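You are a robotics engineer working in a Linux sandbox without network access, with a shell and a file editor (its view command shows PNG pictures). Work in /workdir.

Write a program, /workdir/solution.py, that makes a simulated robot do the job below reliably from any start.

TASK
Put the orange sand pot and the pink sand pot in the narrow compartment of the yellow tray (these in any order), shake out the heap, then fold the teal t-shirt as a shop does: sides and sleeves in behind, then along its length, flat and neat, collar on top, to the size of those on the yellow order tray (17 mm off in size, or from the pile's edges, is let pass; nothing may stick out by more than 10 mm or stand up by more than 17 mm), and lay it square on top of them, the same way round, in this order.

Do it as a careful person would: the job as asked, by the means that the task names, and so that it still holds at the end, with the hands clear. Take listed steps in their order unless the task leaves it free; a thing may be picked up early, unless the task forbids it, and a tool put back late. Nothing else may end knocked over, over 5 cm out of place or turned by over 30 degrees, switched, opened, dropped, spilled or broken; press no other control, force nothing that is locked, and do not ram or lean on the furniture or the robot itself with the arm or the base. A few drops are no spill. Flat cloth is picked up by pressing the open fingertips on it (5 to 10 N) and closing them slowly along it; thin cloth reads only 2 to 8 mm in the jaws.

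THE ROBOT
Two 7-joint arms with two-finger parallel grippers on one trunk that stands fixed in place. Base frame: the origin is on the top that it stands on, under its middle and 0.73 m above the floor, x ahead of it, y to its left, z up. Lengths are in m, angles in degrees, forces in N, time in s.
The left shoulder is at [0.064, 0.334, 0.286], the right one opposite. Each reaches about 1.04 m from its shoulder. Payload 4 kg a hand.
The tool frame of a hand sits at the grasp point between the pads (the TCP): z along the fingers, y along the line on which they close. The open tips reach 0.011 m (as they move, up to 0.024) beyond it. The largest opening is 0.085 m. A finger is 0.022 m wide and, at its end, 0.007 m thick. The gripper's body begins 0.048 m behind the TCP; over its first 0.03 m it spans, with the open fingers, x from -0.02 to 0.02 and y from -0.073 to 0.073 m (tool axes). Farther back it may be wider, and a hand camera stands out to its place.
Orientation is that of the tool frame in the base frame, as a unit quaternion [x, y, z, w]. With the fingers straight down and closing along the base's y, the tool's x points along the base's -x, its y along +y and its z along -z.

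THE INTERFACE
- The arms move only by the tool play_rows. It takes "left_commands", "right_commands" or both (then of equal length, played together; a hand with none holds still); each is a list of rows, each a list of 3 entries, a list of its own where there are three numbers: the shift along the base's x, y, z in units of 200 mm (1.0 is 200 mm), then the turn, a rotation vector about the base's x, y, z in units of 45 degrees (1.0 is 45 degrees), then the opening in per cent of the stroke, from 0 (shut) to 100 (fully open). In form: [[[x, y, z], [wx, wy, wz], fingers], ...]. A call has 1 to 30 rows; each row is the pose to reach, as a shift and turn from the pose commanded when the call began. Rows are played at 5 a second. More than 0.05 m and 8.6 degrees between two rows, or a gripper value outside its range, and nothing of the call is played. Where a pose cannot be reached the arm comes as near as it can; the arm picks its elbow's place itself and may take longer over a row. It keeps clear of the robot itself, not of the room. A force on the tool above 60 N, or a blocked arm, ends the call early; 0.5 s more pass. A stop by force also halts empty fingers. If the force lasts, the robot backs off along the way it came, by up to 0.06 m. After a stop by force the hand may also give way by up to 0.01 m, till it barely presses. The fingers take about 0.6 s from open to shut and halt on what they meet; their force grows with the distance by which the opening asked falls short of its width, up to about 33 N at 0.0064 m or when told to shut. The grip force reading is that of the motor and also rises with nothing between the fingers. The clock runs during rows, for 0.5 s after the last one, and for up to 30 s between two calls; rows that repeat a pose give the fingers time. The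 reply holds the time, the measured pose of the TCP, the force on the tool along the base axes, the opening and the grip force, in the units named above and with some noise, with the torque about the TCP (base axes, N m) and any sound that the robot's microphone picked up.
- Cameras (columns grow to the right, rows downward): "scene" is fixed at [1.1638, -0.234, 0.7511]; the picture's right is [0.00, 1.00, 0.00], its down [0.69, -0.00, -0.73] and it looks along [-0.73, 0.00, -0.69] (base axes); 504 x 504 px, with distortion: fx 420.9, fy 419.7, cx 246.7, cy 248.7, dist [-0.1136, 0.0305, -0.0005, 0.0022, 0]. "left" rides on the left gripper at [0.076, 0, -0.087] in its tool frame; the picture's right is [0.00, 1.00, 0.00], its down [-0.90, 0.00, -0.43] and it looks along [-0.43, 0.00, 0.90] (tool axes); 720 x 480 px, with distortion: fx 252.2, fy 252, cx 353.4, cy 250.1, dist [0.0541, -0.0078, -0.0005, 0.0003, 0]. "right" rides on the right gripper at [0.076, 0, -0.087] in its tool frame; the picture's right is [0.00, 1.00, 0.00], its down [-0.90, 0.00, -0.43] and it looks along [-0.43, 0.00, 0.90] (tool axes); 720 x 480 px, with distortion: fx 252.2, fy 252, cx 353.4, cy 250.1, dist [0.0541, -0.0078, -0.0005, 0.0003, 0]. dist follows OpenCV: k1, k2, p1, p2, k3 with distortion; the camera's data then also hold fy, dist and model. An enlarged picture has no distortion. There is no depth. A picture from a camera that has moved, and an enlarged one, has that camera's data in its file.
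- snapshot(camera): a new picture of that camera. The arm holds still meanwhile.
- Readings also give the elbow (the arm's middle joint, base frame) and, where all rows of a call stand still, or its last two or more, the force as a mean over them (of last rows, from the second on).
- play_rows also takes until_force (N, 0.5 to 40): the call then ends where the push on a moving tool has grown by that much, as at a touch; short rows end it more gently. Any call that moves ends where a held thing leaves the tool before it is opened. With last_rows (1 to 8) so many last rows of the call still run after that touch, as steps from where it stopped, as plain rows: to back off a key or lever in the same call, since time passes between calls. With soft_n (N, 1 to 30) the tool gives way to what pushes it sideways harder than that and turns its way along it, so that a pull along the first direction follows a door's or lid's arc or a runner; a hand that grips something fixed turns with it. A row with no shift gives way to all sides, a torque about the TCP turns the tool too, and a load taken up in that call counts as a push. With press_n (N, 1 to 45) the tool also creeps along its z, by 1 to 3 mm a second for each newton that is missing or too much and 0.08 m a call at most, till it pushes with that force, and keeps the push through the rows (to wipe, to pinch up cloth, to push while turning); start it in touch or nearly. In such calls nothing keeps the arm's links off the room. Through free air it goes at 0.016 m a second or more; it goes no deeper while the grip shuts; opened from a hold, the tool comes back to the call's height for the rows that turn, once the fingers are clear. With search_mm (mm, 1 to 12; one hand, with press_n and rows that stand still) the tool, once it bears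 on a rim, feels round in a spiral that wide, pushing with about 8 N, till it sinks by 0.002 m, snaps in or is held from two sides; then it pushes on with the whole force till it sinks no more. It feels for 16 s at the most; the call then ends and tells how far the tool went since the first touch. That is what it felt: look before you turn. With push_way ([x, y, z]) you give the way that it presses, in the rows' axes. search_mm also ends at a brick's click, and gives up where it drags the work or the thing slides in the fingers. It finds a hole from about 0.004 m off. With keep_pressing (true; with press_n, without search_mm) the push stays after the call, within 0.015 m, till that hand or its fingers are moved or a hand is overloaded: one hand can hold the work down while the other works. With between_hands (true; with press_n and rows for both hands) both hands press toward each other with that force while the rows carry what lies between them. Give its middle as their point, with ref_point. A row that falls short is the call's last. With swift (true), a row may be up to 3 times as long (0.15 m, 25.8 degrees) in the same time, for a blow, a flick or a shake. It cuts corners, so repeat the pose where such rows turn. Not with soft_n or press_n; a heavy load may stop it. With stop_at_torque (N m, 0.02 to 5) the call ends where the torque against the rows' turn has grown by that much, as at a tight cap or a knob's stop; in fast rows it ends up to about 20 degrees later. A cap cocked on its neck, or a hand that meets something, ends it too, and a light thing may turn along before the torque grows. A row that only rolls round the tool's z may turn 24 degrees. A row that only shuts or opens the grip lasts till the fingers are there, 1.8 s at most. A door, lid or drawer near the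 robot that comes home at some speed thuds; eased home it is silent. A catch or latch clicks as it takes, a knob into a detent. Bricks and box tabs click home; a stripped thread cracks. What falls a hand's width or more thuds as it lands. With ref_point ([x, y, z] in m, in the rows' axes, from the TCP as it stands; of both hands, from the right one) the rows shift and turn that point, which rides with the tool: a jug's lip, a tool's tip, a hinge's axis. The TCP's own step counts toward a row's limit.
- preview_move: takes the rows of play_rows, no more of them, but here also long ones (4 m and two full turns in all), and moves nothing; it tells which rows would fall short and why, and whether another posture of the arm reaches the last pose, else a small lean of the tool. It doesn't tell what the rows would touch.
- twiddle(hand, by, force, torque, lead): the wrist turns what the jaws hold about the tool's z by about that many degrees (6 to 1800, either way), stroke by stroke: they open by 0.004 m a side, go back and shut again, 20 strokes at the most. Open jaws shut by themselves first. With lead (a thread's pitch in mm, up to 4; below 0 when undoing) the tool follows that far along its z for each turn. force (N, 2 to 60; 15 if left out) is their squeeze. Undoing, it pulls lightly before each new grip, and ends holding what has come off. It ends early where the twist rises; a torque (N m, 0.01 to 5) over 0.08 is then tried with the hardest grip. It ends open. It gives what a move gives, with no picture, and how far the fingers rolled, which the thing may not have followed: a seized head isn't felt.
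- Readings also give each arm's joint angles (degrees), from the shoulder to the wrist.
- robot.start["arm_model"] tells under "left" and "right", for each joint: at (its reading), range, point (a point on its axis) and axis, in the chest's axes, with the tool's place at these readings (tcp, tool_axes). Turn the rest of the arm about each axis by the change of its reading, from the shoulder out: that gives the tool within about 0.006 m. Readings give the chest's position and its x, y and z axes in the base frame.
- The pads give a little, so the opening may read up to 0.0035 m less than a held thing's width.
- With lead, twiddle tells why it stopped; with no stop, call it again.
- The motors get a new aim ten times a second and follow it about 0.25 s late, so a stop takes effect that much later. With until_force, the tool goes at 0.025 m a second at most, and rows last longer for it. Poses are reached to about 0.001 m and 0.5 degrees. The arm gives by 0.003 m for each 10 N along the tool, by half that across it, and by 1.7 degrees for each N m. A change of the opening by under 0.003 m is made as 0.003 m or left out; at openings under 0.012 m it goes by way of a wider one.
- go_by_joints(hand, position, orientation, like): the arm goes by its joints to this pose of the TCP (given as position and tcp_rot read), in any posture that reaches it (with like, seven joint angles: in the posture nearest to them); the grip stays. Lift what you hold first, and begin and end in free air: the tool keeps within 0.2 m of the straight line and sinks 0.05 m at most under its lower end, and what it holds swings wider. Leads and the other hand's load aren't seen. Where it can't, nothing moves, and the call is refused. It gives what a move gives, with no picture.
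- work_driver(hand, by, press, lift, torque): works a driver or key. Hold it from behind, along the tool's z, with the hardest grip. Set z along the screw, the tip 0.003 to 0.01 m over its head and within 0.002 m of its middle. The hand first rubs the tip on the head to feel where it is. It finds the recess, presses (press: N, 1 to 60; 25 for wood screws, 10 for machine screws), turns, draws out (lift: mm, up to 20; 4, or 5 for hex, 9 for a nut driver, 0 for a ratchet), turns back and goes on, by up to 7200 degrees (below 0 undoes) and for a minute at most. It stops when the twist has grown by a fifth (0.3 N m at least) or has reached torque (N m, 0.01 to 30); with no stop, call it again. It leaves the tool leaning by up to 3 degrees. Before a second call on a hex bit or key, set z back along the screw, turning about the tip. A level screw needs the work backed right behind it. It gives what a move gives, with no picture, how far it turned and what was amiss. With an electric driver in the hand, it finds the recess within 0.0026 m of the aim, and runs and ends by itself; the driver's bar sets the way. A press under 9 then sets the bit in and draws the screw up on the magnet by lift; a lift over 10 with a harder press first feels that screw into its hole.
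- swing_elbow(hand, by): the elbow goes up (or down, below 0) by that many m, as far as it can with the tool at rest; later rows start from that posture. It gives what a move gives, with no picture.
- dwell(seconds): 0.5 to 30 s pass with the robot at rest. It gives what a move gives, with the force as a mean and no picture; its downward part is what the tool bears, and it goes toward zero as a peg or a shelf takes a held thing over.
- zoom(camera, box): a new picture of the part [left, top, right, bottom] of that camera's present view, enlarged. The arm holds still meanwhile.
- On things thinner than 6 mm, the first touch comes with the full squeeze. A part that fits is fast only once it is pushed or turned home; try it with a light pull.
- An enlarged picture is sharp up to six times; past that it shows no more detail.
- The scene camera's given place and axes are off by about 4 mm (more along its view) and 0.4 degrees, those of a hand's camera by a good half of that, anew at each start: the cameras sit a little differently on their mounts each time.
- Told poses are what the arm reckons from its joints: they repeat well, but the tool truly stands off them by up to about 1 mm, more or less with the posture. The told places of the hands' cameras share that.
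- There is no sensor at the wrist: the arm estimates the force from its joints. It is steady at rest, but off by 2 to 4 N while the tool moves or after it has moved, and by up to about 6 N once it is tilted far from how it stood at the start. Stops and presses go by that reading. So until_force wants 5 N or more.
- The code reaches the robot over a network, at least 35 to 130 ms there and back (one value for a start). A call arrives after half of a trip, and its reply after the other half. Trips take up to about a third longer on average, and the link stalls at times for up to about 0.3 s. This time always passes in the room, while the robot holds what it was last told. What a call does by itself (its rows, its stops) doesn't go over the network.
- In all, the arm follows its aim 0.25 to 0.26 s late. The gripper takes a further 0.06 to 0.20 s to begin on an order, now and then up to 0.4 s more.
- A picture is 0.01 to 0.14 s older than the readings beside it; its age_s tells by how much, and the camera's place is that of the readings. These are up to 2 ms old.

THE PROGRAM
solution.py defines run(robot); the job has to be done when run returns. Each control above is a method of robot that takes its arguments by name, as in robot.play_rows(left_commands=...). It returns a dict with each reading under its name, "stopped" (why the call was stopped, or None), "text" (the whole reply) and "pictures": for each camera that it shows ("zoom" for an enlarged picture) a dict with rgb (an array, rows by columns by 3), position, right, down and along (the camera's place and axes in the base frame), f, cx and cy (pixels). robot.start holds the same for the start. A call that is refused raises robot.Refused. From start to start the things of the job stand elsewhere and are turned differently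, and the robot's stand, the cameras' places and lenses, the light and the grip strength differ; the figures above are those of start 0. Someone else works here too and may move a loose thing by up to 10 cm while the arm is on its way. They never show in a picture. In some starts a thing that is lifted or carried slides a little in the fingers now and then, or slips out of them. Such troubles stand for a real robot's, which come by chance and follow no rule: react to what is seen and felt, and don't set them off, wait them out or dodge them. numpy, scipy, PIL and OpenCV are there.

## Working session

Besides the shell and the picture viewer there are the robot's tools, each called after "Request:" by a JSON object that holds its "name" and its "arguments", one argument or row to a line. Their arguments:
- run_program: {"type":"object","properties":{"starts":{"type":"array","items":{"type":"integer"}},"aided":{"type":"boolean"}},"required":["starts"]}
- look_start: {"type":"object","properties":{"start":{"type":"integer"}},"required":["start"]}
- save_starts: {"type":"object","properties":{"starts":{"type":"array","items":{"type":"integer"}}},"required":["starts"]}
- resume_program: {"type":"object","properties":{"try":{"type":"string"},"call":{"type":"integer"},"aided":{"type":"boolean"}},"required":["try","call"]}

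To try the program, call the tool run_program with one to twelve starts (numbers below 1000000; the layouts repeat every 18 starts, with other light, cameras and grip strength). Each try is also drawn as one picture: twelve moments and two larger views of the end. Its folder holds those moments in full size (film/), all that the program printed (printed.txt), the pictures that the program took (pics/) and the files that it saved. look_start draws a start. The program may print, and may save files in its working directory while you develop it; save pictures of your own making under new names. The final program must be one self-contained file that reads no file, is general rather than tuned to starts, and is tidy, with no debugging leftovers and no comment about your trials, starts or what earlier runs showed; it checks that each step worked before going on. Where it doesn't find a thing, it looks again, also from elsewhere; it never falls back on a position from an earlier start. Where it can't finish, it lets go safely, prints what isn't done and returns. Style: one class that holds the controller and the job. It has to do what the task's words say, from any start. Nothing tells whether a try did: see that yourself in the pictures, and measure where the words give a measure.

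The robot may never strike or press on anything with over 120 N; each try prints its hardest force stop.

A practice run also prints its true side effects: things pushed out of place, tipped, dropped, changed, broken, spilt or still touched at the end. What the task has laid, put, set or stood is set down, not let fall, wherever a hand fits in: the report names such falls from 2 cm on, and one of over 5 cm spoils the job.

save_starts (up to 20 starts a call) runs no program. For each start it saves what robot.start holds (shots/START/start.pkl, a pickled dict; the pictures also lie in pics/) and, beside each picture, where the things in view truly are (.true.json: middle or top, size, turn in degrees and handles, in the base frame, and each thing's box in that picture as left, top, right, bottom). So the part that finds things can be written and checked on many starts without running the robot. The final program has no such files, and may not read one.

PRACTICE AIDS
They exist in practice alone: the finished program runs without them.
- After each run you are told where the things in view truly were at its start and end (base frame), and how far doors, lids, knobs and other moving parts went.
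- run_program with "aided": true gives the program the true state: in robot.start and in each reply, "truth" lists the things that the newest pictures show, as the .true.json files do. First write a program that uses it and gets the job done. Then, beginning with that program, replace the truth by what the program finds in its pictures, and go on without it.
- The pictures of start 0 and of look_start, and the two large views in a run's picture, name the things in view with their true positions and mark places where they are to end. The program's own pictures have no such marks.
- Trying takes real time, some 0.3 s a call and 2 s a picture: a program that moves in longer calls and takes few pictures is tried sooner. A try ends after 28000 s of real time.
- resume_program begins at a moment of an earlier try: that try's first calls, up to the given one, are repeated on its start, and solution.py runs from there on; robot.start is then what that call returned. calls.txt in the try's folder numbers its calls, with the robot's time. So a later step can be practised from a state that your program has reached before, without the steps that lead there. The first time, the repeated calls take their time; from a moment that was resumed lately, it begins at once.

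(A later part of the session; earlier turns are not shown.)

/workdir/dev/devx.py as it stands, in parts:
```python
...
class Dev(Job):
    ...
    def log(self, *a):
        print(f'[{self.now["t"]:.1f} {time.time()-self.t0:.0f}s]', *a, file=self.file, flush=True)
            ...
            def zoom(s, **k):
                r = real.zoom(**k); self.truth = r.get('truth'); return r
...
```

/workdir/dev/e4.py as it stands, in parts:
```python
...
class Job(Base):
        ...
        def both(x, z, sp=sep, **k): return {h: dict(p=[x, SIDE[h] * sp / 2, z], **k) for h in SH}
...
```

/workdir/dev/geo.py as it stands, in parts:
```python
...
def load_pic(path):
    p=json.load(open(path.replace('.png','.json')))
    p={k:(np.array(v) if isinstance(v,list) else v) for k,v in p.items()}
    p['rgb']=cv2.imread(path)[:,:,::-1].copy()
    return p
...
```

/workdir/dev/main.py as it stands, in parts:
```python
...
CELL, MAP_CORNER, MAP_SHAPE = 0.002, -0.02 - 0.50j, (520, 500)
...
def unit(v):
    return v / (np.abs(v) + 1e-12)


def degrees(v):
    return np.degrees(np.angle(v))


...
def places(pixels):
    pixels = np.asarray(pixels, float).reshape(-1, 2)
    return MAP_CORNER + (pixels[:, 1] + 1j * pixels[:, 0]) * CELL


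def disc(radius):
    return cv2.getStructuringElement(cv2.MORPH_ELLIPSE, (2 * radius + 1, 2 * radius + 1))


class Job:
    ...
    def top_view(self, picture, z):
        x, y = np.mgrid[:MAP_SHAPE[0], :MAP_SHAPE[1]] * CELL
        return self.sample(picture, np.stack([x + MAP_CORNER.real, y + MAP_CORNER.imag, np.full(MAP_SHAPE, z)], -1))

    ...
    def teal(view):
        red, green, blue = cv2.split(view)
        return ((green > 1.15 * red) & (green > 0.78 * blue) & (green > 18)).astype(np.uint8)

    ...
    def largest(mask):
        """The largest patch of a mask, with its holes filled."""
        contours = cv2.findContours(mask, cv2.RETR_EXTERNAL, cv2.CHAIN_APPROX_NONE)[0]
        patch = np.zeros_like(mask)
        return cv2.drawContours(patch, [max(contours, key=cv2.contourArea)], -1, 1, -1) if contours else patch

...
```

```bash
cd /workdir/runs; grep -v truth 007_start3/log.txt | grep -v ' r (' | sed -e 's/gap.*q \[/q [/' | cut -c1-170 | head -75
```

```text
[0.0 0s] 3 {'rounds': 6, 'passes': 2, 'trails': 2, 'across': 0.13, 'perp': False, 'fold': 'T', 'roll': 0.0, 'taut': 0.008, 'tilt': 0, 'apart': 6, 'lx': 22, 'slip': 0.02}
[10.1 18s]      move l (0.400,0.340,0.1995) yaw 90 lean (0,0) q [0, 10, 3, 112, -1, 58, 93] el [0.13, 0.34, 0.7]
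[11.7 23s]      move l (0.400,0.340,0.2006) yaw 90 lean (0,0) q [0, 10, 3, 112, 0, 58, 93] el [0.13, 0.34, 0.7]
[19.8 41s]      move l (0.400,0.340,0.1997) yaw 90 lean (0,0) q [0, 10, 3, 112, 0, 58, 92] el [0.13, 0.34, 0.7]
[19.8 44s] fit 0.18 [ 0.091 -0.13   5.747] 0.317 [ 0.167 -0.036  2.849  1.276  0.004  0.315 -0.085] face True
[25.5 57s]      move l (0.325,-0.117,0.1253) yaw 105 lean (0,0) q [55, 37, -6, 84, 4, 59, 12] el [0.21, 0.12, 0.62]
[26.3 59s]      move l (0.325,-0.117,0.1252) yaw 105 lean (-0,-0) q [55, 37, -6, 85, 4, 59, 12] el [0.21, 0.12, 0.62]
[27.4 61s]      move l (0.325,-0.117,0.1252) yaw 105 lean (-0,-0) q [55, 37, -6, 85, 4, 59, 12] el [0.21, 0.12, 0.62]
[28.6 62s]      move l (0.325,-0.117,0.1251) yaw 106 lean (-0,-0) q [55, 37, -6, 85, 4, 59, 12] el [0.21, 0.12, 0.62]
[31.6 68s]      move l (0.370,-0.250,0.5313) yaw 105 lean (15,-29) q [60, 30, -6, 30, 4, 88, 11] el [0.17, 0.15, 0.65]
[36.0 78s]      move l (0.370,0.280,0.1233) yaw 105 lean (0,0) q [11, 14, 2, 124, -1, 41, 66] el [0.17, 0.32, 0.69]
[44.7 97s]      move l (0.370,0.280,0.1232) yaw 105 lean (0,0) q [11, 15, 2, 124, 0, 41, 66] el [0.16, 0.32, 0.69]
[45.6 99s]      move l (0.369,0.279,0.2137) yaw 105 lean (0,0) q [11, 5, 2, 115, 0, 60, 66] el [0.1, 0.33, 0.7]
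[49.0 106s]      move l (0.400,0.340,0.1994) yaw 105 lean (-1,0) q [3, 10, 6, 112, -1, 59, 78] el [0.14, 0.33, 0.7]
[56.3 124s]      move l (0.365,0.080,0.4300) yaw 180 lean (0,0) q [60, 12, 29, 67, -6, 102, -34] el [0.11, 0.25, 0.7]
[58.4 131s]      move l (0.386,0.193,0.1256) yaw 171 lean (-0,-0) q [44, 20, 28, 118, -13, 46, 0] el [0.17, 0.23, 0.68]
[59.2 133s]      move l (0.386,0.193,0.1248) yaw 172 lean (0,0) q [45, 20, 28, 118, -13, 45, -1] el [0.17, 0.23, 0.68]
[60.3 135s]      move l (0.386,0.193,0.1251) yaw 172 lean (0,0) q [45, 20, 28, 118, -13, 45, -1] el [0.17, 0.23, 0.68]
[61.3 137s]      move l (0.386,0.193,0.1250) yaw 172 lean (0,0) q [45, 20, 28, 118, -13, 45, -1] el [0.17, 0.23, 0.68]
[63.3 141s]      move l (0.460,0.235,0.3996) yaw 172 lean (0,0) q [38, 14, 35, 70, -8, 98, 3] el [0.15, 0.27, 0.69]
[66.2 150s]      move l (0.460,0.235,0.3803) yaw 172 lean (0,-0) q [38, 14, 35, 74, -8, 94, 4] el [0.15, 0.27, 0.69]
[68.3 153s]      move l (0.657,0.235,0.3448) yaw 172 lean (1,-0) q [16, 46, 31, 28, -23, 108, 7] el [0.35, 0.25, 0.58]
[71.9 162s]      move l (0.261,0.235,0.1251) yaw 172 lean (0,0) q [55, 3, 31, 139, -2, 38, -14] el [0.08, 0.31, 0.71]
[73.1 164s]      move l (0.261,0.235,0.1250) yaw 172 lean (0,0) q [55, 3, 31, 139, -2, 38, -13] el [0.08, 0.31, 0.71]
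[74.0 166s]      move l (0.260,0.235,0.2155) yaw 172 lean (0,0) q [56, -9, 27, 128, 5, 61, -24] el [0.03, 0.39, 0.7]
[76.4 172s]      move l (0.401,0.340,0.1998) yaw 172 lean (-0,0) q [38, 12, 48, 113, -11, 59, 23] el [0.14, 0.28, 0.7]
[76.4 174s] fit 0.769 [ 0.358 -0.    -0.   ] 0.986 [ 3.530e-01 -0.000e+00 -5.000e-03  3.133e+00  1.100e-02  2.600e-01
  3.000e-03] face True
[76.4 174s] pass hem [np.complex128(0.557+0.141j), np.complex128(0.557-0.141j)] 0.2820588745030697
[79.4 179s]      move l (0.557,0.140,0.1251) yaw 135 lean (0,0) q [38, 40, 30, 83, -21, 63, 41] el [0.28, 0.17, 0.6]
[80.2 181s]      move l (0.557,0.141,0.1250) yaw 135 lean (0,0) q [38, 40, 30, 83, -21, 62, 41] el [0.28, 0.17, 0.61]
[81.3 183s]      move l (0.557,0.141,0.1250) yaw 135 lean (0,0) q [38, 40, 30, 83, -21, 62, 41] el [0.28, 0.17, 0.61]
[82.5 186s]      move l (0.557,0.141,0.1250) yaw 135 lean (0,0) q [38, 40, 30, 83, -21, 62, 41] el [0.28, 0.17, 0.61]
[84.9 191s]      move l (0.400,0.132,0.4550) yaw 90 lean (-0,0) q [45, 13, 21, 61, -5, 107, 64] el [0.13, 0.27, 0.7]
[86.8 195s]      move l (0.630,0.121,0.4393) yaw 90 lean (13,-5) q [27, 36, 23, 30, -16, 103, 76] el [0.28, 0.22, 0.63]
[91.3 205s]      move l (0.157,0.120,0.1257) yaw 90 lean (0,-0) q [74, 5, 10, 137, -1, 38, 27] el [0.08, 0.3, 0.7]
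[92.4 208s]      move l (0.157,0.120,0.1257) yaw 90 lean (-0,-0) q [74, 5, 10, 137, -1, 38, 27] el [0.08, 0.3, 0.7]
[93.5 210s]      move l (0.158,0.120,0.2157) yaw 90 lean (0,-0) q [74, -6, 8, 126, 1, 60, 24] el [0.05, 0.38, 0.7]
[96.7 216s]      move l (0.400,0.341,0.1997) yaw 90 lean (-0,0) q [40, 13, 50, 113, -11, 60, 106] el [0.14, 0.27, 0.7]
[96.7 218s] fit 0.991 [3.550e-01 1.000e-03 3.146e+00] 0.991 [ 3.540e-01 -1.000e-03  3.142e+00 -1.872e+00  3.000e-03  2.920e-01
 -2.030e-01] face True
[96.7 218s] pass shoulders [np.complex128(0.515-0.121j), np.complex128(0.513+0.125j)] 0.24522687161617676
[100.9 227s]      move l (0.513,0.123,0.1250) yaw 205 lean (-0,0) q [60, 48, 66, 91, -46, 72, -11] el [0.22, 0.06, 0.56]
[101.8 230s]      move l (0.513,0.124,0.1252) yaw 205 lean (-0,0) q [60, 48, 66, 91, -46, 72, -11] el [0.22, 0.06, 0.56]
[103.0 232s]      move l (0.513,0.124,0.1252) yaw 205 lean (-0,0) q [60, 48, 66, 91, -46, 72, -11] el [0.22, 0.06, 0.56]
[104.3 236s]      move l (0.513,0.124,0.1252) yaw 205 lean (-0,0) q [60, 48, 66, 91, -46, 72, -11] el [0.22, 0.06, 0.56]
[106.5 241s]      move l (0.400,0.108,0.4222) yaw 180 lean (0,-0) q [79, 22, 75, 68, -22, 105, -11] el [0.1, 0.17, 0.67]
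[108.5 246s]      move l (0.630,0.097,0.4063) yaw 180 lean (10,-4) q [37, 43, 61, 30, -46, 108, -8] el [0.3, 0.16, 0.59]
[112.5 255s]      move l (0.189,0.097,0.1252) yaw 180 lean (0,0) q [122, 19, 76, 133, -26, 45, -27] el [-0.01, 0.2, 0.68]
[113.7 257s]      move l (0.190,0.097,0.1249) yaw 180 lean (0,0) q [122, 19, 76, 133, -26, 46, -26] el [-0.01, 0.2, 0.68]
[114.9 259s]      move l (0.190,0.097,0.2157) yaw 180 lean (0,0) q [153, 15, 110, 122, -15, 63, -36] el [-0.03, 0.27, 0.69]
[117.2 265s]      move l (0.400,0.340,0.1992) yaw 180 lean (-0,0) q [138, -13, 136, 113, 10, 58, -6] el [0.14, 0.38, 0.7]
[117.2 267s] fit 0.988 [ 0.354 -0.019 -0.01 ] 0.991 [ 0.353 -0.02   6.279 -1.15   0.021  0.418 -0.223] face True
[119.9 271s]      move l (0.554,0.069,0.1254) yaw 179 lean (-0,0) q [176, -58, 113, 77, 52, 79, -61] el [0.41, 0.34, 0.51]
[120.7 273s]      move l (0.555,0.071,0.1254) yaw 179 lean (0,-0) q [175, -58, 113, 77, 53, 78, -61] el [0.41, 0.35, 0.52]
[121.8 275s]      move l (0.555,0.070,0.1253) yaw 179 lean (0,-0) q [175, -58, 113, 78, 53, 78, -61] el [0.41, 0.35, 0.52]
[123.0 278s]      move l (0.555,0.071,0.1251) yaw 179 lean (0,-0) q [175, -58, 113, 78, 53, 78, -61] el [0.41, 0.35, 0.52]
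[124.0 281s] !! SHORT None {'left': {'at': np.complex128(0.556-0.12j), 'z': np.float64(0.175), 'lean': np.complex128(0j)}, 'right': {'at': np.complex128(0.172-0.116j), 'z
[124.0 281s]      move l (0.558,0.055,0.1253) yaw 180 lean (-0,-0) q [175, -70, 93, 74, 70, 93, -70] el [0.45, 0.35, 0.44]
[124.0 281s]   hung l (0.558,0.055,0.1253) yaw 180 lean (-0,-0) q [175, -70, 93, 74, 70, 93, -70] el [0.45, 0.35, 0.44]
[124.8 283s] !! SHORT None {'left': {'at': np.complex128(0.558+0.103j), 'z': np.float64(0.125), 'lean': np.complex128(0j)}, 'right': {'at': np.complex128(0.174+0.107j), '
[124.8 283s]      move l (0.557,0.053,0.1249) yaw 180 lean (0,0) q [176, -70, 93, 74, 70, 93, -70] el [0.45, 0.35, 0.44]
[124.8 283s]   tucked l (0.557,0.053,0.1249) yaw 180 lean (0,0) q [176, -70, 93, 74, 70, 93, -70] el [0.45, 0.35, 0.44]
[126.3 286s]      move l (0.557,0.053,0.1248) yaw 180 lean (0,0) q [176, -70, 93, 74, 70, 93, -70] el [0.45, 0.35, 0.44]
[127.1 288s] !! SHORT None {'left': {'at': np.complex128(0.557+0.053j), 'z': np.float64(0.215), 'lean': np.complex128(0j)}, 'right': {'at': np.complex128(0.174+0.026j), '
[127.1 288s]      move l (0.558,0.054,0.1392) yaw 180 lean (0,-0) q [175, -70, 91, 74, 70, 95, -69] el [0.45, 0.35, 0.44]
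[128.5 291s] !! SHORT stopped in row 5 (left hand): the arm was blocked (forearm on something outside); the commanded pose is now the measured one {'left': {'at': np.comp
[128.5 291s]      move l (0.504,0.144,0.1586) yaw 179 lean (1,-0) q [160, -65, 85, 93, 66, 93, -74] el [0.42, 0.45, 0.47]
[129.4 296s] !! SHORT stopped in row 2 (left hand): the arm was blocked; the commanded pose is now the measured one {'left': {'at': np.complex128(0.4+0.34j), 'z': np.floa
[129.4 296s]      move l (0.500,0.143,0.1584) yaw 178 lean (0,-0) q [160, -65, 85, 93, 65, 93, -74] el [0.42, 0.45, 0.47]
[129.4 298s] refit 0.9936868239049477 [ 0.35580075  0.02980527 -0.002       0.09      ]
[131.8 302s] !! SHORT stopped in row 6 (left hand): the force on the tool passed its limit at 60 N (the readings are from after the stop) (hand on the other arm); the com
[131.8 302s]      move l (0.387,0.064,0.1325) yaw 183 lean (-5,-1) q [170, -55, 97, 103, 52, 76, -88] el [0.4, 0.38, 0.53]
[133.0 305s] !! SHORT stopped in row 3 (right hand): the force on the tool passed its limit at 60 N (the readings are from after the stop) (hand on the other arm); the co
[133.0 305s]      move l (0.392,0.053,0.1209) yaw 187 lean (-3,-3) q [170, -58, 95, 104, 56, 75, -95] el [0.41, 0.38, 0.51]
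```

```bash
cd /workdir/runs; python3 - <<'E'
import re,glob,ast
import numpy as np
for k in range(12):
    for h in 'lr':
        Q=[];E=[]
        for l in open(f'007_start{k}/log.txt'):
            m=re.search(r' move '+h+r' \(.*q (\[.*?\]) el (\[.*?\])',l)
            if m: Q.append(ast.literal_eval(m.group(1))); E.append(ast.literal_eval(m.group(2)))
        Q=np.array(Q);E=np.array(E)
        print(k,h,Q.min(0),Q.max(0),E.min(0),E.max(0))
E
```

```text
0 l [  2  -7  -7  28 -37  38 -70] [ 92  67  55 138   5 108 108] [0.01 0.02 0.44] [0.35 0.38 0.71]
0 r [ -13  -10  -41   24  -10   38 -131] [ 55  70  16 138  22 109  66] [-0.02 -0.42  0.43] [ 0.45 -0.12  0.71]
1 l [  2  -9 -28  28 -39  38 -47] [ 60  62  29 139   8 107  95] [0.01 0.02 0.48] [0.35 0.39 0.71]
1 r [ -12  -25  -35   25  -13   38 -127] [ 62  68  16 139  23 109  70] [-0.12 -0.41  0.44] [ 0.45 -0.17  0.71]
2 l [  2  -9  -8  27 -49  38 -95] [ 86  71  44 140   5 107  97] [0.01 0.05 0.42] [0.38 0.39 0.71]
2 r [ -12  -20  -28   27  -33   38 -102] [ 77  58  17 139   9 108  70] [-0.06 -0.41  0.5 ] [ 0.37 -0.08  0.71]
3 l [   0  -70   -6   28  -46   38 -166] [176  48 136 139  70 108 106] [-0.03  0.06  0.44] [0.45 0.45 0.71]
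3 r [  -2  -11  -57   27  -10   38 -104] [ 58  45  16 138  33 108  65] [-0.02 -0.36  0.58] [ 0.36 -0.16  0.71]
4 l [  3 -10 -18  28 -51  38 -81] [ 97  66  45 138   5 107  94] [0.01 0.02 0.45] [0.35 0.39 0.71]
4 r [ -11  -24  -31   27  -20   38 -127] [ 69  69  16 138  15 109  62] [-0.11 -0.41  0.44] [ 0.45 -0.1   0.71]
5 l [ -6 -10 -27  27 -26  38 -51] [ 59  65  13 138  20 107  94] [0.01 0.04 0.47] [0.36 0.39 0.71]
5 r [ -12  -26  -37   26  -14   38 -128] [ 69  69  12 138  19 109  62] [-0.13 -0.41  0.44] [ 0.45 -0.16  0.71]
6 l [  2 -10  -7  27 -44  32 -90] [ 90  73  55 138   5 108  99] [0.01 0.05 0.41] [0.38 0.4  0.71]
6 r [ -13  -24  -31   28  -12   38 -103] [ 66  60  16 138  14 109  62] [-0.11 -0.4   0.5 ] [ 0.38 -0.09  0.71]
7 l [  1  -9 -11  28 -47  38 -96] [ 78  69  47 139   5 108  98] [0.03 0.06 0.44] [0.37 0.4  0.71]
7 r [ -23  -26  -35   27  -26   38 -106] [ 72  59  15 139  25 108  67] [-0.13 -0.43  0.5 ] [ 0.36 -0.08  0.71]
8 l [  2  -7  -8  28 -58  38 -80] [103  69  60 140   5 107 104] [0.01 0.   0.44] [0.35 0.37 0.71]
8 r [ -13  -14  -33   27  -15   38 -130] [ 66  70  17 139  14 109  70] [-0.02 -0.42  0.43] [ 0.45 -0.1   0.71]
9 l [  0  -8 -12  27 -33  38 -82] [101  60  50 138   4 107  99] [ 0.01 -0.    0.49] [0.36 0.38 0.71]
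9 r [ -10  -23  -42   25  -13   38 -127] [ 54  68  16 138  19 109  66] [-0.1  -0.4   0.44] [ 0.45 -0.17  0.71]
10 l [  2 -10 -20  27 -55  38 -85] [104  71  63 138   5 107  93] [0.01 0.04 0.42] [0.37 0.39 0.71]
10 r [ -23  -24  -42   28  -20   38 -100] [ 67  58  17 138  20 108  62] [-0.11 -0.45  0.51] [ 0.36 -0.09  0.71]
11 l [  2 -10  -8  29 -57  38 -78] [100  72  70 139   6 108 103] [0.04 0.04 0.41] [0.37 0.4  0.71]
11 r [ -30  -25  -52   27  -13   38 -105] [ 61  59  16 138  29 110  68] [-0.12 -0.47  0.5 ] [ 0.36 -0.1   0.71]
```

```bash
cd /workdir/dev; cat mont.py geo.py; python3 mont.py /tmp/m.png 2 480 ../runs/007_start0/pics/005_zoom.png ../runs/007_start0/pics/007_zoom.png ../runs/007_start0/pics/010_zoom.png ../runs/007_start0/pics/013_zoom.png; cat ../runs/007_start0/pics/005_zoom.json; head -20 ../runs/007_start0/calls.txt | cut -c1-150
```

```text
import sys,cv2,numpy as np
out=sys.argv[1]; cols=int(sys.argv[2]); H=int(sys.argv[3]); fs=sys.argv[4:]
ims=[]
for f in fs:
    im=cv2.imread(f); im=cv2.resize(im,(int(im.shape[1]*H/im.shape[0]),H),interpolation=cv2.INTER_AREA if im.shape[0]>H else cv2.INTER_CUBIC)
    cv2.putText(im,'/'.join(f.split('/')[-3::2])[:40],(3,14),0,0.45,(0,255,255),1); ims.append(im)
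rows=[np.hstack(ims[i:i+cols]) for i in range(0,len(ims),cols)]
W=max(r.shape[1] for r in rows)
cv2.imwrite(out,np.vstack([np.pad(r,((0,0),(0,W-r.shape[1]),(0,0))) for r in rows]))
import numpy as np, cv2, json, pickle
def load_pic(path):
    p=json.load(open(path.replace('.png','.json')))
    p={k:(np.array(v) if isinstance(v,list) else v) for k,v in p.items()}
    p['rgb']=cv2.imread(path)[:,:,::-1].copy()
    return p
def project(p,P):
    P=np.asarray(P,float)-p['position']
    z=P@p['along']; z=np.where(z>1e-3,z,np.nan)
    x=P@p['right']/z; y=P@p['down']/z
    d=p.get('dist')
    if d is not None:
        k1,k2,p1,p2,k3=d
        r2=x*x+y*y
        r2=np.where(r2<4,r2,np.nan)
        s=1+r2*(k1+r2*(k2+r2*k3))
        x,y=x*s+2*p1*x*y+p2*(r2+2*x*x), y*s+p1*(r2+2*y*y)+2*p2*x*y
    return np.stack([p['f']*x+p['cx'],p.get('fy',p['f'])*y+p['cy']],-1)
def ortho(p,z=0.0,xr=(-0.2,1.0),yr=(-0.5,0.6),res=0.002):
    xs=np.arange(xr[0],xr[1],res); ys=np.arange(yr[0],yr[1],res)
    X,Y=np.meshgrid(xs,ys,indexing='ij')
    uv=np.nan_to_num(project(p,np.stack([X,Y,np.full_like(X,z)],-1)),nan=-10).astype(np.float32)
    return cv2.remap(p['rgb'],uv[...,0],uv[...,1],cv2.INTER_LINEAR)
def grid(im,xr=(-0.2,1.0),yr=(-0.5,0.6),res=0.002,step=0.1):
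    im=im.copy()
    for x in np.arange(np.ceil(xr[0]/step)*step,xr[1],step):
        r=int(round((x-xr[0])/res)); cv2.line(im,(0,r),(8,r),(255,0,0),1); cv2.putText(im,f'{x:.1f}',(10,r+4),0,0.4,(255,0,0),1)
        for y in np.arange(np.ceil(yr[0]/step)*step,yr[1],step):
            c=int(round((y-yr[0])/res)); cv2.circle(im,(c,r),1,(255,0,0),-1)
    for y in np.arange(np.ceil(yr[0]/step)*step,yr[1],step):
        c=int(round((y-yr[0])/res)); cv2.putText(im,f'{y:.1f}',(c-12,12),0,0.4,(255,0,0),1)
    return im
def save(path,rgb): cv2.imwrite(path,rgb[:,:,::-1])
{"position": [0.6539, -0.1601, 0.5239], "right": [0.0013, -1.0, -0.0001], "down": [-0.964, -0.0013, 0.2662], "along": [-0.2662, -0.0004, -0.964], "f": 446.3, "cx": 360.8, "cy": 426.6, "age_s": 0.042}1 3.5 s go_by_joints
2 7.2 s go_by_joints
3 10.4 s play_rows
4 10.5 s zoom
5 12.2 s play_rows
6 12.3 s zoom
7 14.8 s play_rows
8 14.9 s zoom
9 18.7 s play_rows
10 18.7 s zoom
11 21.9 s play_rows
12 22.0 s zoom
13 24.9 s play_rows
14 28.3 s play_rows
15 29.8 s play_rows
16 31.0 s play_rows
17 32.1 s play_rows
18 34.9 s play_rows
19 39.5 s play_rows
20 41.9 s play_rows
```

View /tmp/m.png

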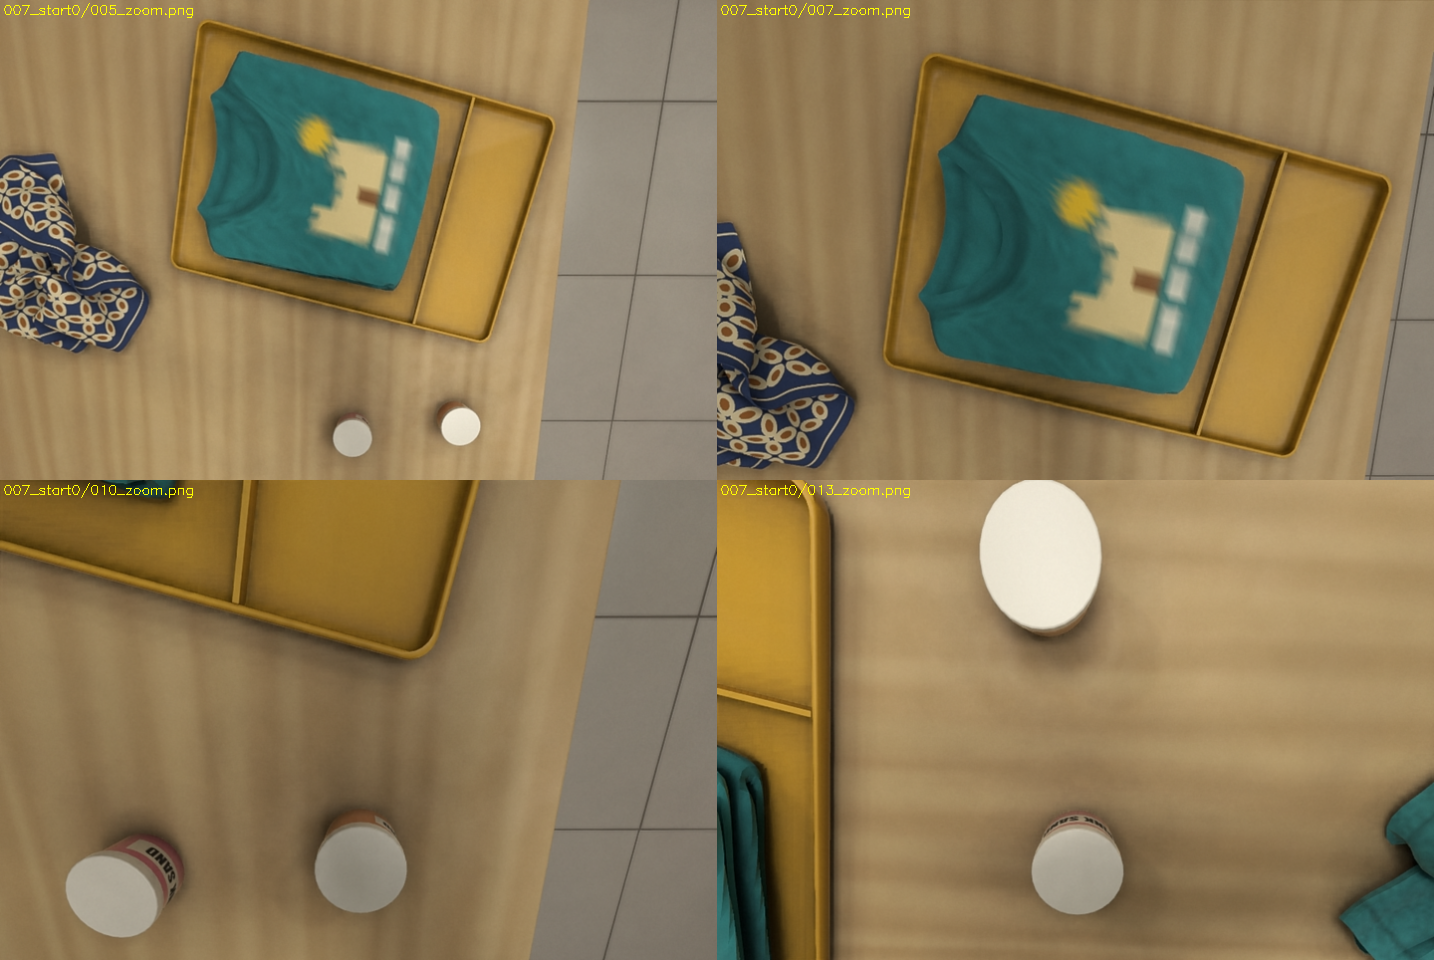

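```bash
cd /workdir/dev; cat > tt.py <<'E'
import sys,glob,json,pickle,numpy as np,cv2
from geo import load_pic
exec(open('main.py').read())
class R: start={}
j=Job(R)
ims=[]
for k in range(12):
    fs=sorted(glob.glob(f'../runs/007_start{k}/pics/*zoom.png'))
    p=load_pic(fs[0]); v=j.top_view(p,0.016)
    seen=v.sum(-1)>10
    r=v[...,2]/(v[...,0]+1); m=np.median(r[seen]); r=r/m
    print(k,m,np.percentile(r[seen],[1,5,10,20,30,70,90]).round(2))
    ims.append(np.hstack([v[220:480,40:330,::-1].astype(np.uint8),cv2.applyColorMap(np.clip(r*128,0,255).astype(np.uint8),cv2.COLORMAP_JET)[220:480,40:330]]))
cv2.imwrite('/tmp/m.png',np.vstack([np.hstack(ims[i:i+3]) for i in range(0,12,3)]))
E
python3 tt.py
```

```text
0 0.5933056 [0.32 0.6  0.69 0.94 0.97 1.39 2.35]
1 0.5920613 [0.34 0.63 0.72 0.95 0.97 1.4  2.13]
2 0.5877614 [0.32 0.59 0.68 0.94 0.97 1.4  2.13]
3 0.568155 [0.31 0.62 0.71 0.94 0.97 1.4  2.26]
4 0.67708653 [0.34 0.61 0.71 0.95 0.97 1.39 2.43]
5 0.588592 [0.31 0.61 0.69 0.94 0.97 1.4  2.37]
6 0.6680348 [0.33 0.57 0.67 0.94 0.97 1.39 2.47]
7 0.619329 [0.3  0.63 0.72 0.95 0.97 1.41 2.5 ]
8 0.58022213 [0.29 0.59 0.7  0.94 0.97 1.4  2.33]
9 0.61303115 [0.33 0.63 0.71 0.94 0.97 1.4  2.2 ]
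10 0.6320896 [0.32 0.61 0.7  0.95 0.97 1.39 2.39]
11 0.6023314 [0.33 0.62 0.72 0.95 0.97 1.4  2.21]
```

View /tmp/m.png

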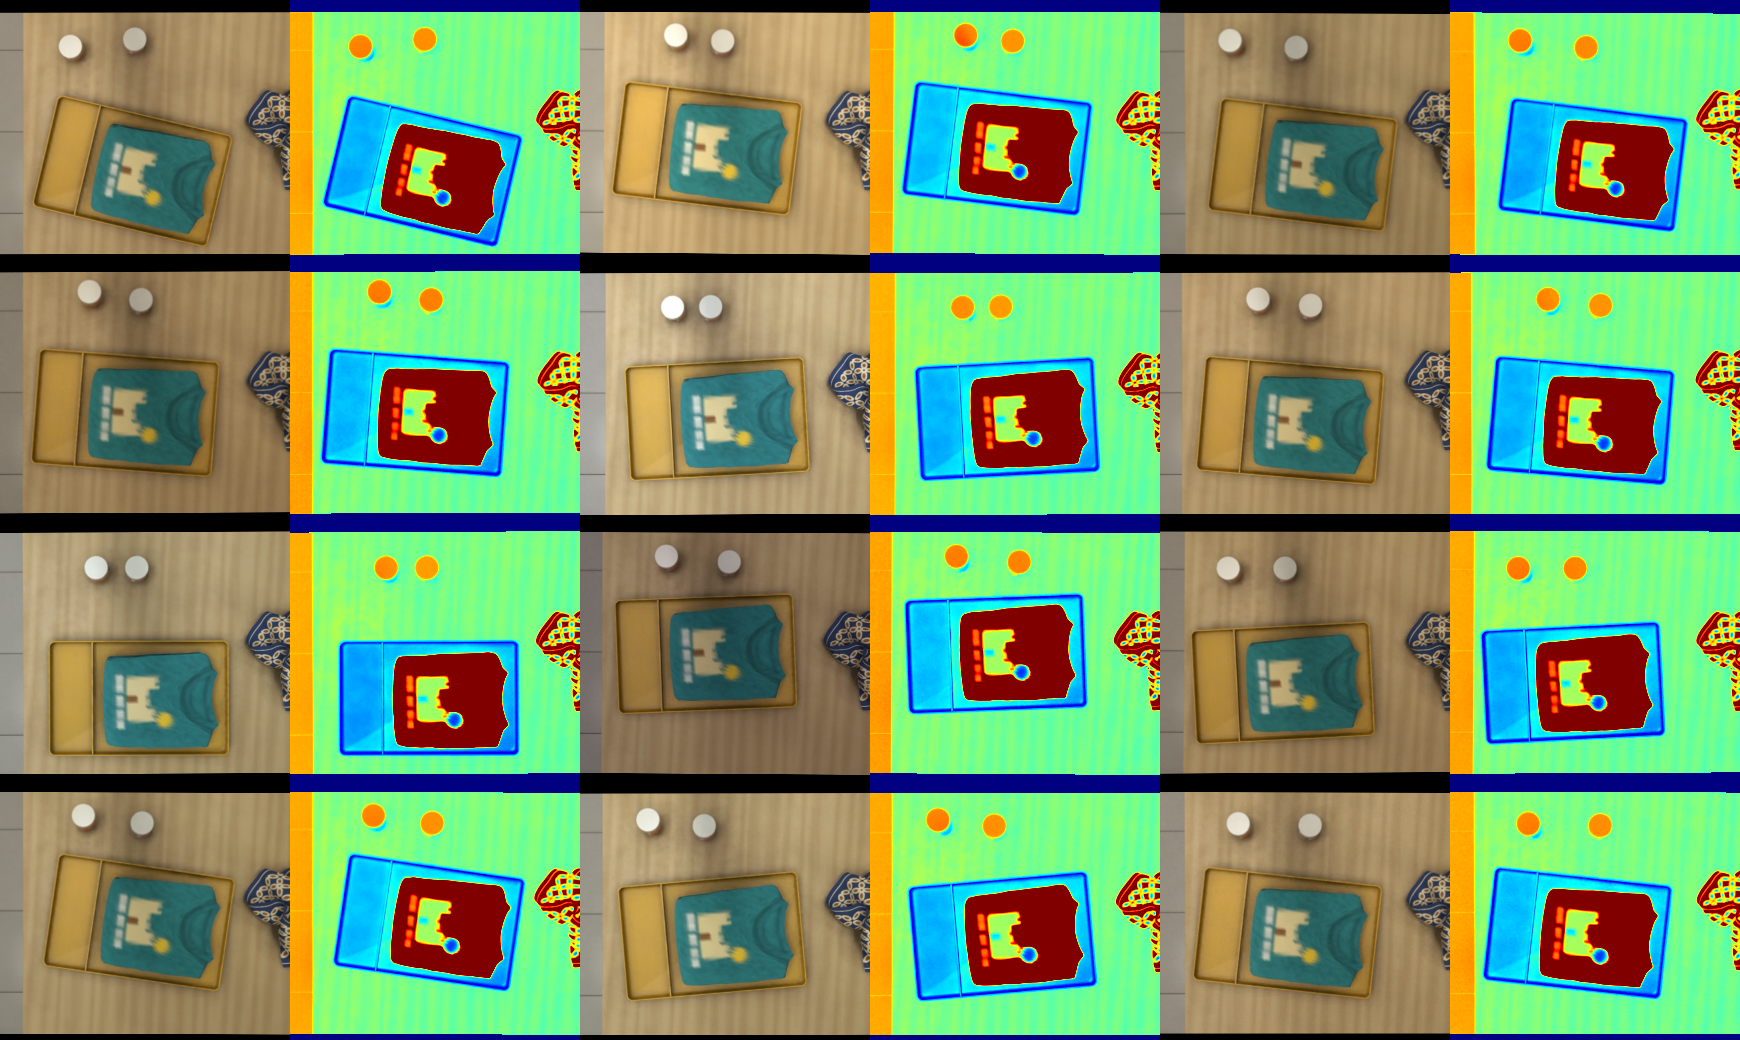

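```bash
cd /workdir/dev; cat > tray.py <<'E'

    # ---------------------------------------------------------------- tray and pots

    def blueness(self, view):
        """Blue over red as a multiple of the table's, which fills most of the first view."""
        seen = view.sum(-1) > 10
        ratio = view[..., 2] / (view[..., 0] + 1)
        self.wood = self.wood or np.median(ratio[seen])
        return np.where(seen, ratio / self.wood, 1)

    @staticmethod
    def box(points, way):
        """Middle and size of the box round some points, along a way and across it."""
        local = points / way
        low, high = (complex(f(local.real), f(local.imag)) for f in (np.min, np.max))
        return (low + high) / 2 * way, high - low + CELL * (0.5 + 0.5j)

    def tray_in(self, picture):
        """The tray and the pile on it, if a picture shows all of both."""
        view = self.top_view(picture, TRAY_RIM)
        tray = self.largest((self.blueness(view) < 0.72).astype(np.uint8))
        top = self.teal(self.top_view(picture, PILE_TOP)) & cv2.dilate(tray, disc(3))
        pile = self.largest(top)
        if pile.sum() * CELL ** 2 < 0.02 or (cv2.dilate(tray, disc(1)) & (view.sum(-1) <= 10)).any():
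            return None
        corners = places(cv2.boxPoints(cv2.minAreaRect(cv2.findNonZero(tray))))
        way = unit(max(corners[1:3] - corners[:2], key=abs))
        middle, size = self.box(places(cv2.findNonZero(tray)), way)
        at, extent = self.box(places(cv2.findNonZero(pile)), way)
        way *= np.sign(((at - middle) / way).real)
        printed = places(cv2.findNonZero(pile & (1 - top))).mean()
        return (SimpleNamespace(at=middle, way=way, size=size, narrow=middle - way * (size.real / 2 - NARROW_FROM_END)),
                SimpleNamespace(at=at, size=extent, collar=way * np.sign(((at - printed) / way).real)))

    def lids_in(self, picture):
        """Where a picture shows the white lids of upright pots."""
        view = self.top_view(picture, POT)
        blue = self.blueness(view)
        white = cv2.morphologyEx(((blue > 1.22) & (blue < 1.85)).astype(np.uint8), cv2.MORPH_OPEN, disc(3))
        lids = []
        for contour in cv2.findContours(white, cv2.RETR_LIST, cv2.CHAIN_APPROX_NONE)[0]:
            middle, radius = cv2.minEnclosingCircle(contour)
            if 0.85 < 2 * radius * CELL / POT < 1.25 and cv2.contourArea(contour) > 0.8 * np.pi * radius ** 2:
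                lids.append(places(contour).mean())
        return lids
E
cat > tt.py <<'E'
import sys,glob,json,pickle,numpy as np,cv2
from geo import load_pic
exec(open('main.py').read()+open('tray.py').read())
TRAY_RIM,PILE_TOP,NARROW_FROM_END,POT=0.016,0.044,0.045,0.044
class R: start={}
for k in range(12):
    j=Job(R); j.wood=None
    T={t['name']:t for t in pickle.load(open(f'../shots/{k}/start.pkl','rb')).get('truth') or json.load(open(glob.glob(f'../shots/{k}/pics/*scene.true.json')[0]))['things']}
    fs=sorted(glob.glob(f'../runs/007_start{k}/pics/*zoom.png'))
    N=T['narrow compartment of the yellow tray']; n=complex(*N['top'][:2]); v=1j*np.exp(1j*np.radians(N['yaw']))
    pots=[complex(*T[x+' sand pot']['centre'][:2]) for x in ('orange','pink')]
    for i in range(4):
        p=load_pic(fs[i]); s=''
        if i<2:
            r=j.tray_in(p)
            if r:
                t,q=r
                s=f'narrow {np.round((t.narrow-n)/v*1000,1)} yaw {degrees(t.way/v):.1f} size {np.round(t.size,3)} pile {np.round((q.at-n)/v,4)} {np.round(q.size,3)} collar {degrees(q.collar/v):.0f}'
        print(k,i,s,[np.round(min((l-x for x in pots),key=abs)*1000,1) for l in j.lids_in(p)])
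E
python3 tt.py | sed -e 's/np.complex128//g'
```

```text
0 0 narrow (1+0.7j) yaw -0.4 size (0.362+0.232j) pile (0.1763+0.0013j) (0.218+0.181j) collar -0 [(-0.4+0.6j), (0.4+0.7j)]
0 1 narrow (0.7+1.3j) yaw -0.4 size (0.362+0.232j) pile (0.1769+0.0011j) (0.217+0.18j) collar -0 []
0 2  [(-0.9-0j), (-0.9+0.2j)]
0 3  [(-1.4-0.6j), (-1.4-0.5j)]
1 0 narrow (2.1+2.1j) yaw -0.1 size (0.361+0.231j) pile (0.1769+0.0032j) (0.217+0.179j) collar -0 [(-0.3+3j), (-0.2+3.1j)]
1 1 narrow (2.7+2.8j) yaw 0.0 size (0.36+0.23j) pile (0.1778+0.0038j) (0.214+0.179j) collar 0 []
1 2  [(-0.5+1.5j), (-0.5+2.7j)]
1 3  [(2.3-0.6j), (2.1+0.1j)]
2 0 narrow (3.8+1j) yaw -0.1 size (0.36+0.23j) pile (0.1771+0.0022j) (0.216+0.179j) collar -0 [(1.9+1.9j), (1.5+2.6j)]
2 1 narrow (4.7-0.4j) yaw 0.0 size (0.358+0.23j) pile (0.1784+0.0007j) (0.213+0.178j) collar 0 []
2 2  [(-0.3-1.2j), (-0.4+0.9j)]
2 3  [(2.9+0.2j), (3.1+3.7j)]
3 0 narrow (0.2-1.8j) yaw -0.4 size (0.365+0.234j) pile (0.1773-0.0018j) (0.218+0.181j) collar -0 [(1.5+1.7j), (1.3+1.4j)]
3 1 narrow (-1.2-1.9j) yaw -0.4 size (0.366+0.235j) pile (0.1782-0.0019j) (0.219+0.182j) collar -0 []
3 2  [(2.2+3.5j), (1.3+2.1j)]
3 3  [(2.5-1.6j), (2.2-2.8j)]
4 0 narrow (4.3-3.4j) yaw 0.0 size (0.362+0.232j) pile (0.1801-0.0019j) (0.219+0.181j) collar 0 [(4.5+4.6j), (4.8+4.3j)]
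4 1 narrow (4.5-2.7j) yaw 0.0 size (0.362+0.232j) pile (0.1809-0.0013j) (0.217+0.18j) collar 0 []
4 2  [(3.6+3.5j), (3.8+3j)]
4 3  [(1.2-2j), (1.4-2.6j)]
5 0 narrow (-1.9-1.5j) yaw 0.2 size (0.363+0.233j) pile (0.1744+0.0004j) (0.218+0.181j) collar 0 [(1.3-1.4j), (-0.2-1.4j)]
5 1 narrow (-1.7-1.2j) yaw 0.2 size (0.363+0.233j) pile (0.1754+0.0003j) (0.216+0.179j) collar 0 []
5 2  [(0.8-0.8j), (0.4-0.5j)]
5 3  [(2+1j), (1.4+0.7j)]
6 0 narrow (2.5-3j) yaw 0.0 size (0.361+0.231j) pile (0.177-0j) (0.219+0.181j) collar 0 [(3.4-1.3j), (4.2-1j)]
6 1 narrow (0.5-3j) yaw 0.0 size (0.361+0.231j) pile (0.177-0.002j) (0.215+0.177j) collar 0 []
6 2  [(3.1-1.7j), (3.6-1.3j)]
6 3  [(-0.4-3.7j), (0.9-3.1j)]
7 0 narrow (-1.8+0.5j) yaw 0.2 size (0.36+0.231j) pile (0.1731+0.0021j) (0.216+0.179j) collar 0 [(1.4-2.2j), (0.7-1.4j)]
7 1 narrow (-1.2+0.6j) yaw 0.2 size (0.36+0.23j) pile (0.1743+0.0028j) (0.214+0.178j) collar 0 []
7 2  [(1.4-3.5j), (0.9-1j)]
7 3  [(0.9-1.9j), (0.3+0.1j)]
8 0 narrow (1.9+1.2j) yaw -0.1 size (0.361+0.231j) pile (0.1773+0.0022j) (0.216+0.178j) collar -0 [(0.1+2.8j), (3.2j)]
8 1 narrow (2.5+0.9j) yaw -0.1 size (0.36+0.231j) pile (0.1788+0.0018j) (0.216+0.178j) collar -0 []
8 2  [(1.5+0j), (1+2.1j)]
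8 3  [(1.6-0.4j), (1.9+1.1j)]
9 0 narrow (-0.3+4.3j) yaw -0.5 size (0.359+0.23j) pile (0.1735+0.0039j) (0.216+0.178j) collar -0 [(-2.5-1.2j), (-3+0j)]
9 1 narrow (1+4.1j) yaw -0.4 size (0.358+0.229j) pile (0.1748+0.0038j) (0.214+0.178j) collar -0 []
9 2  [(-3.1-3j), (-3.8-0.8j)]
9 3  [(-1.1+1.9j), (-1.2+4j)]
10 0 narrow (-1.9-4.4j) yaw 0.0 size (0.363+0.233j) pile (0.1749-0.0029j) (0.219+0.181j) collar 0 [(3.9-0.8j), (3.2-1.1j)]
10 1 narrow (-2.6-4.1j) yaw 0.1 size (0.364+0.233j) pile (0.1755-0.0024j) (0.218+0.181j) collar 0 []
10 2  [(2.6-0.9j), (2.4-1.4j)]
10 3  [(0.1-0.9j), (-1.2j)]
11 0 narrow (4.1-0.9j) yaw -0.2 size (0.36+0.231j) pile (0.1786-0.0004j) (0.217+0.179j) collar -0 [(2+2.1j), (2.7+3.3j)]
11 1 narrow (4.6-0.8j) yaw -0.3 size (0.359+0.23j) pile (0.1794-0.0006j) (0.215+0.178j) collar -0 []
11 2  [(2.2-0.3j), (2.9+2.2j)]
11 3  [(3.2-2j)]
```

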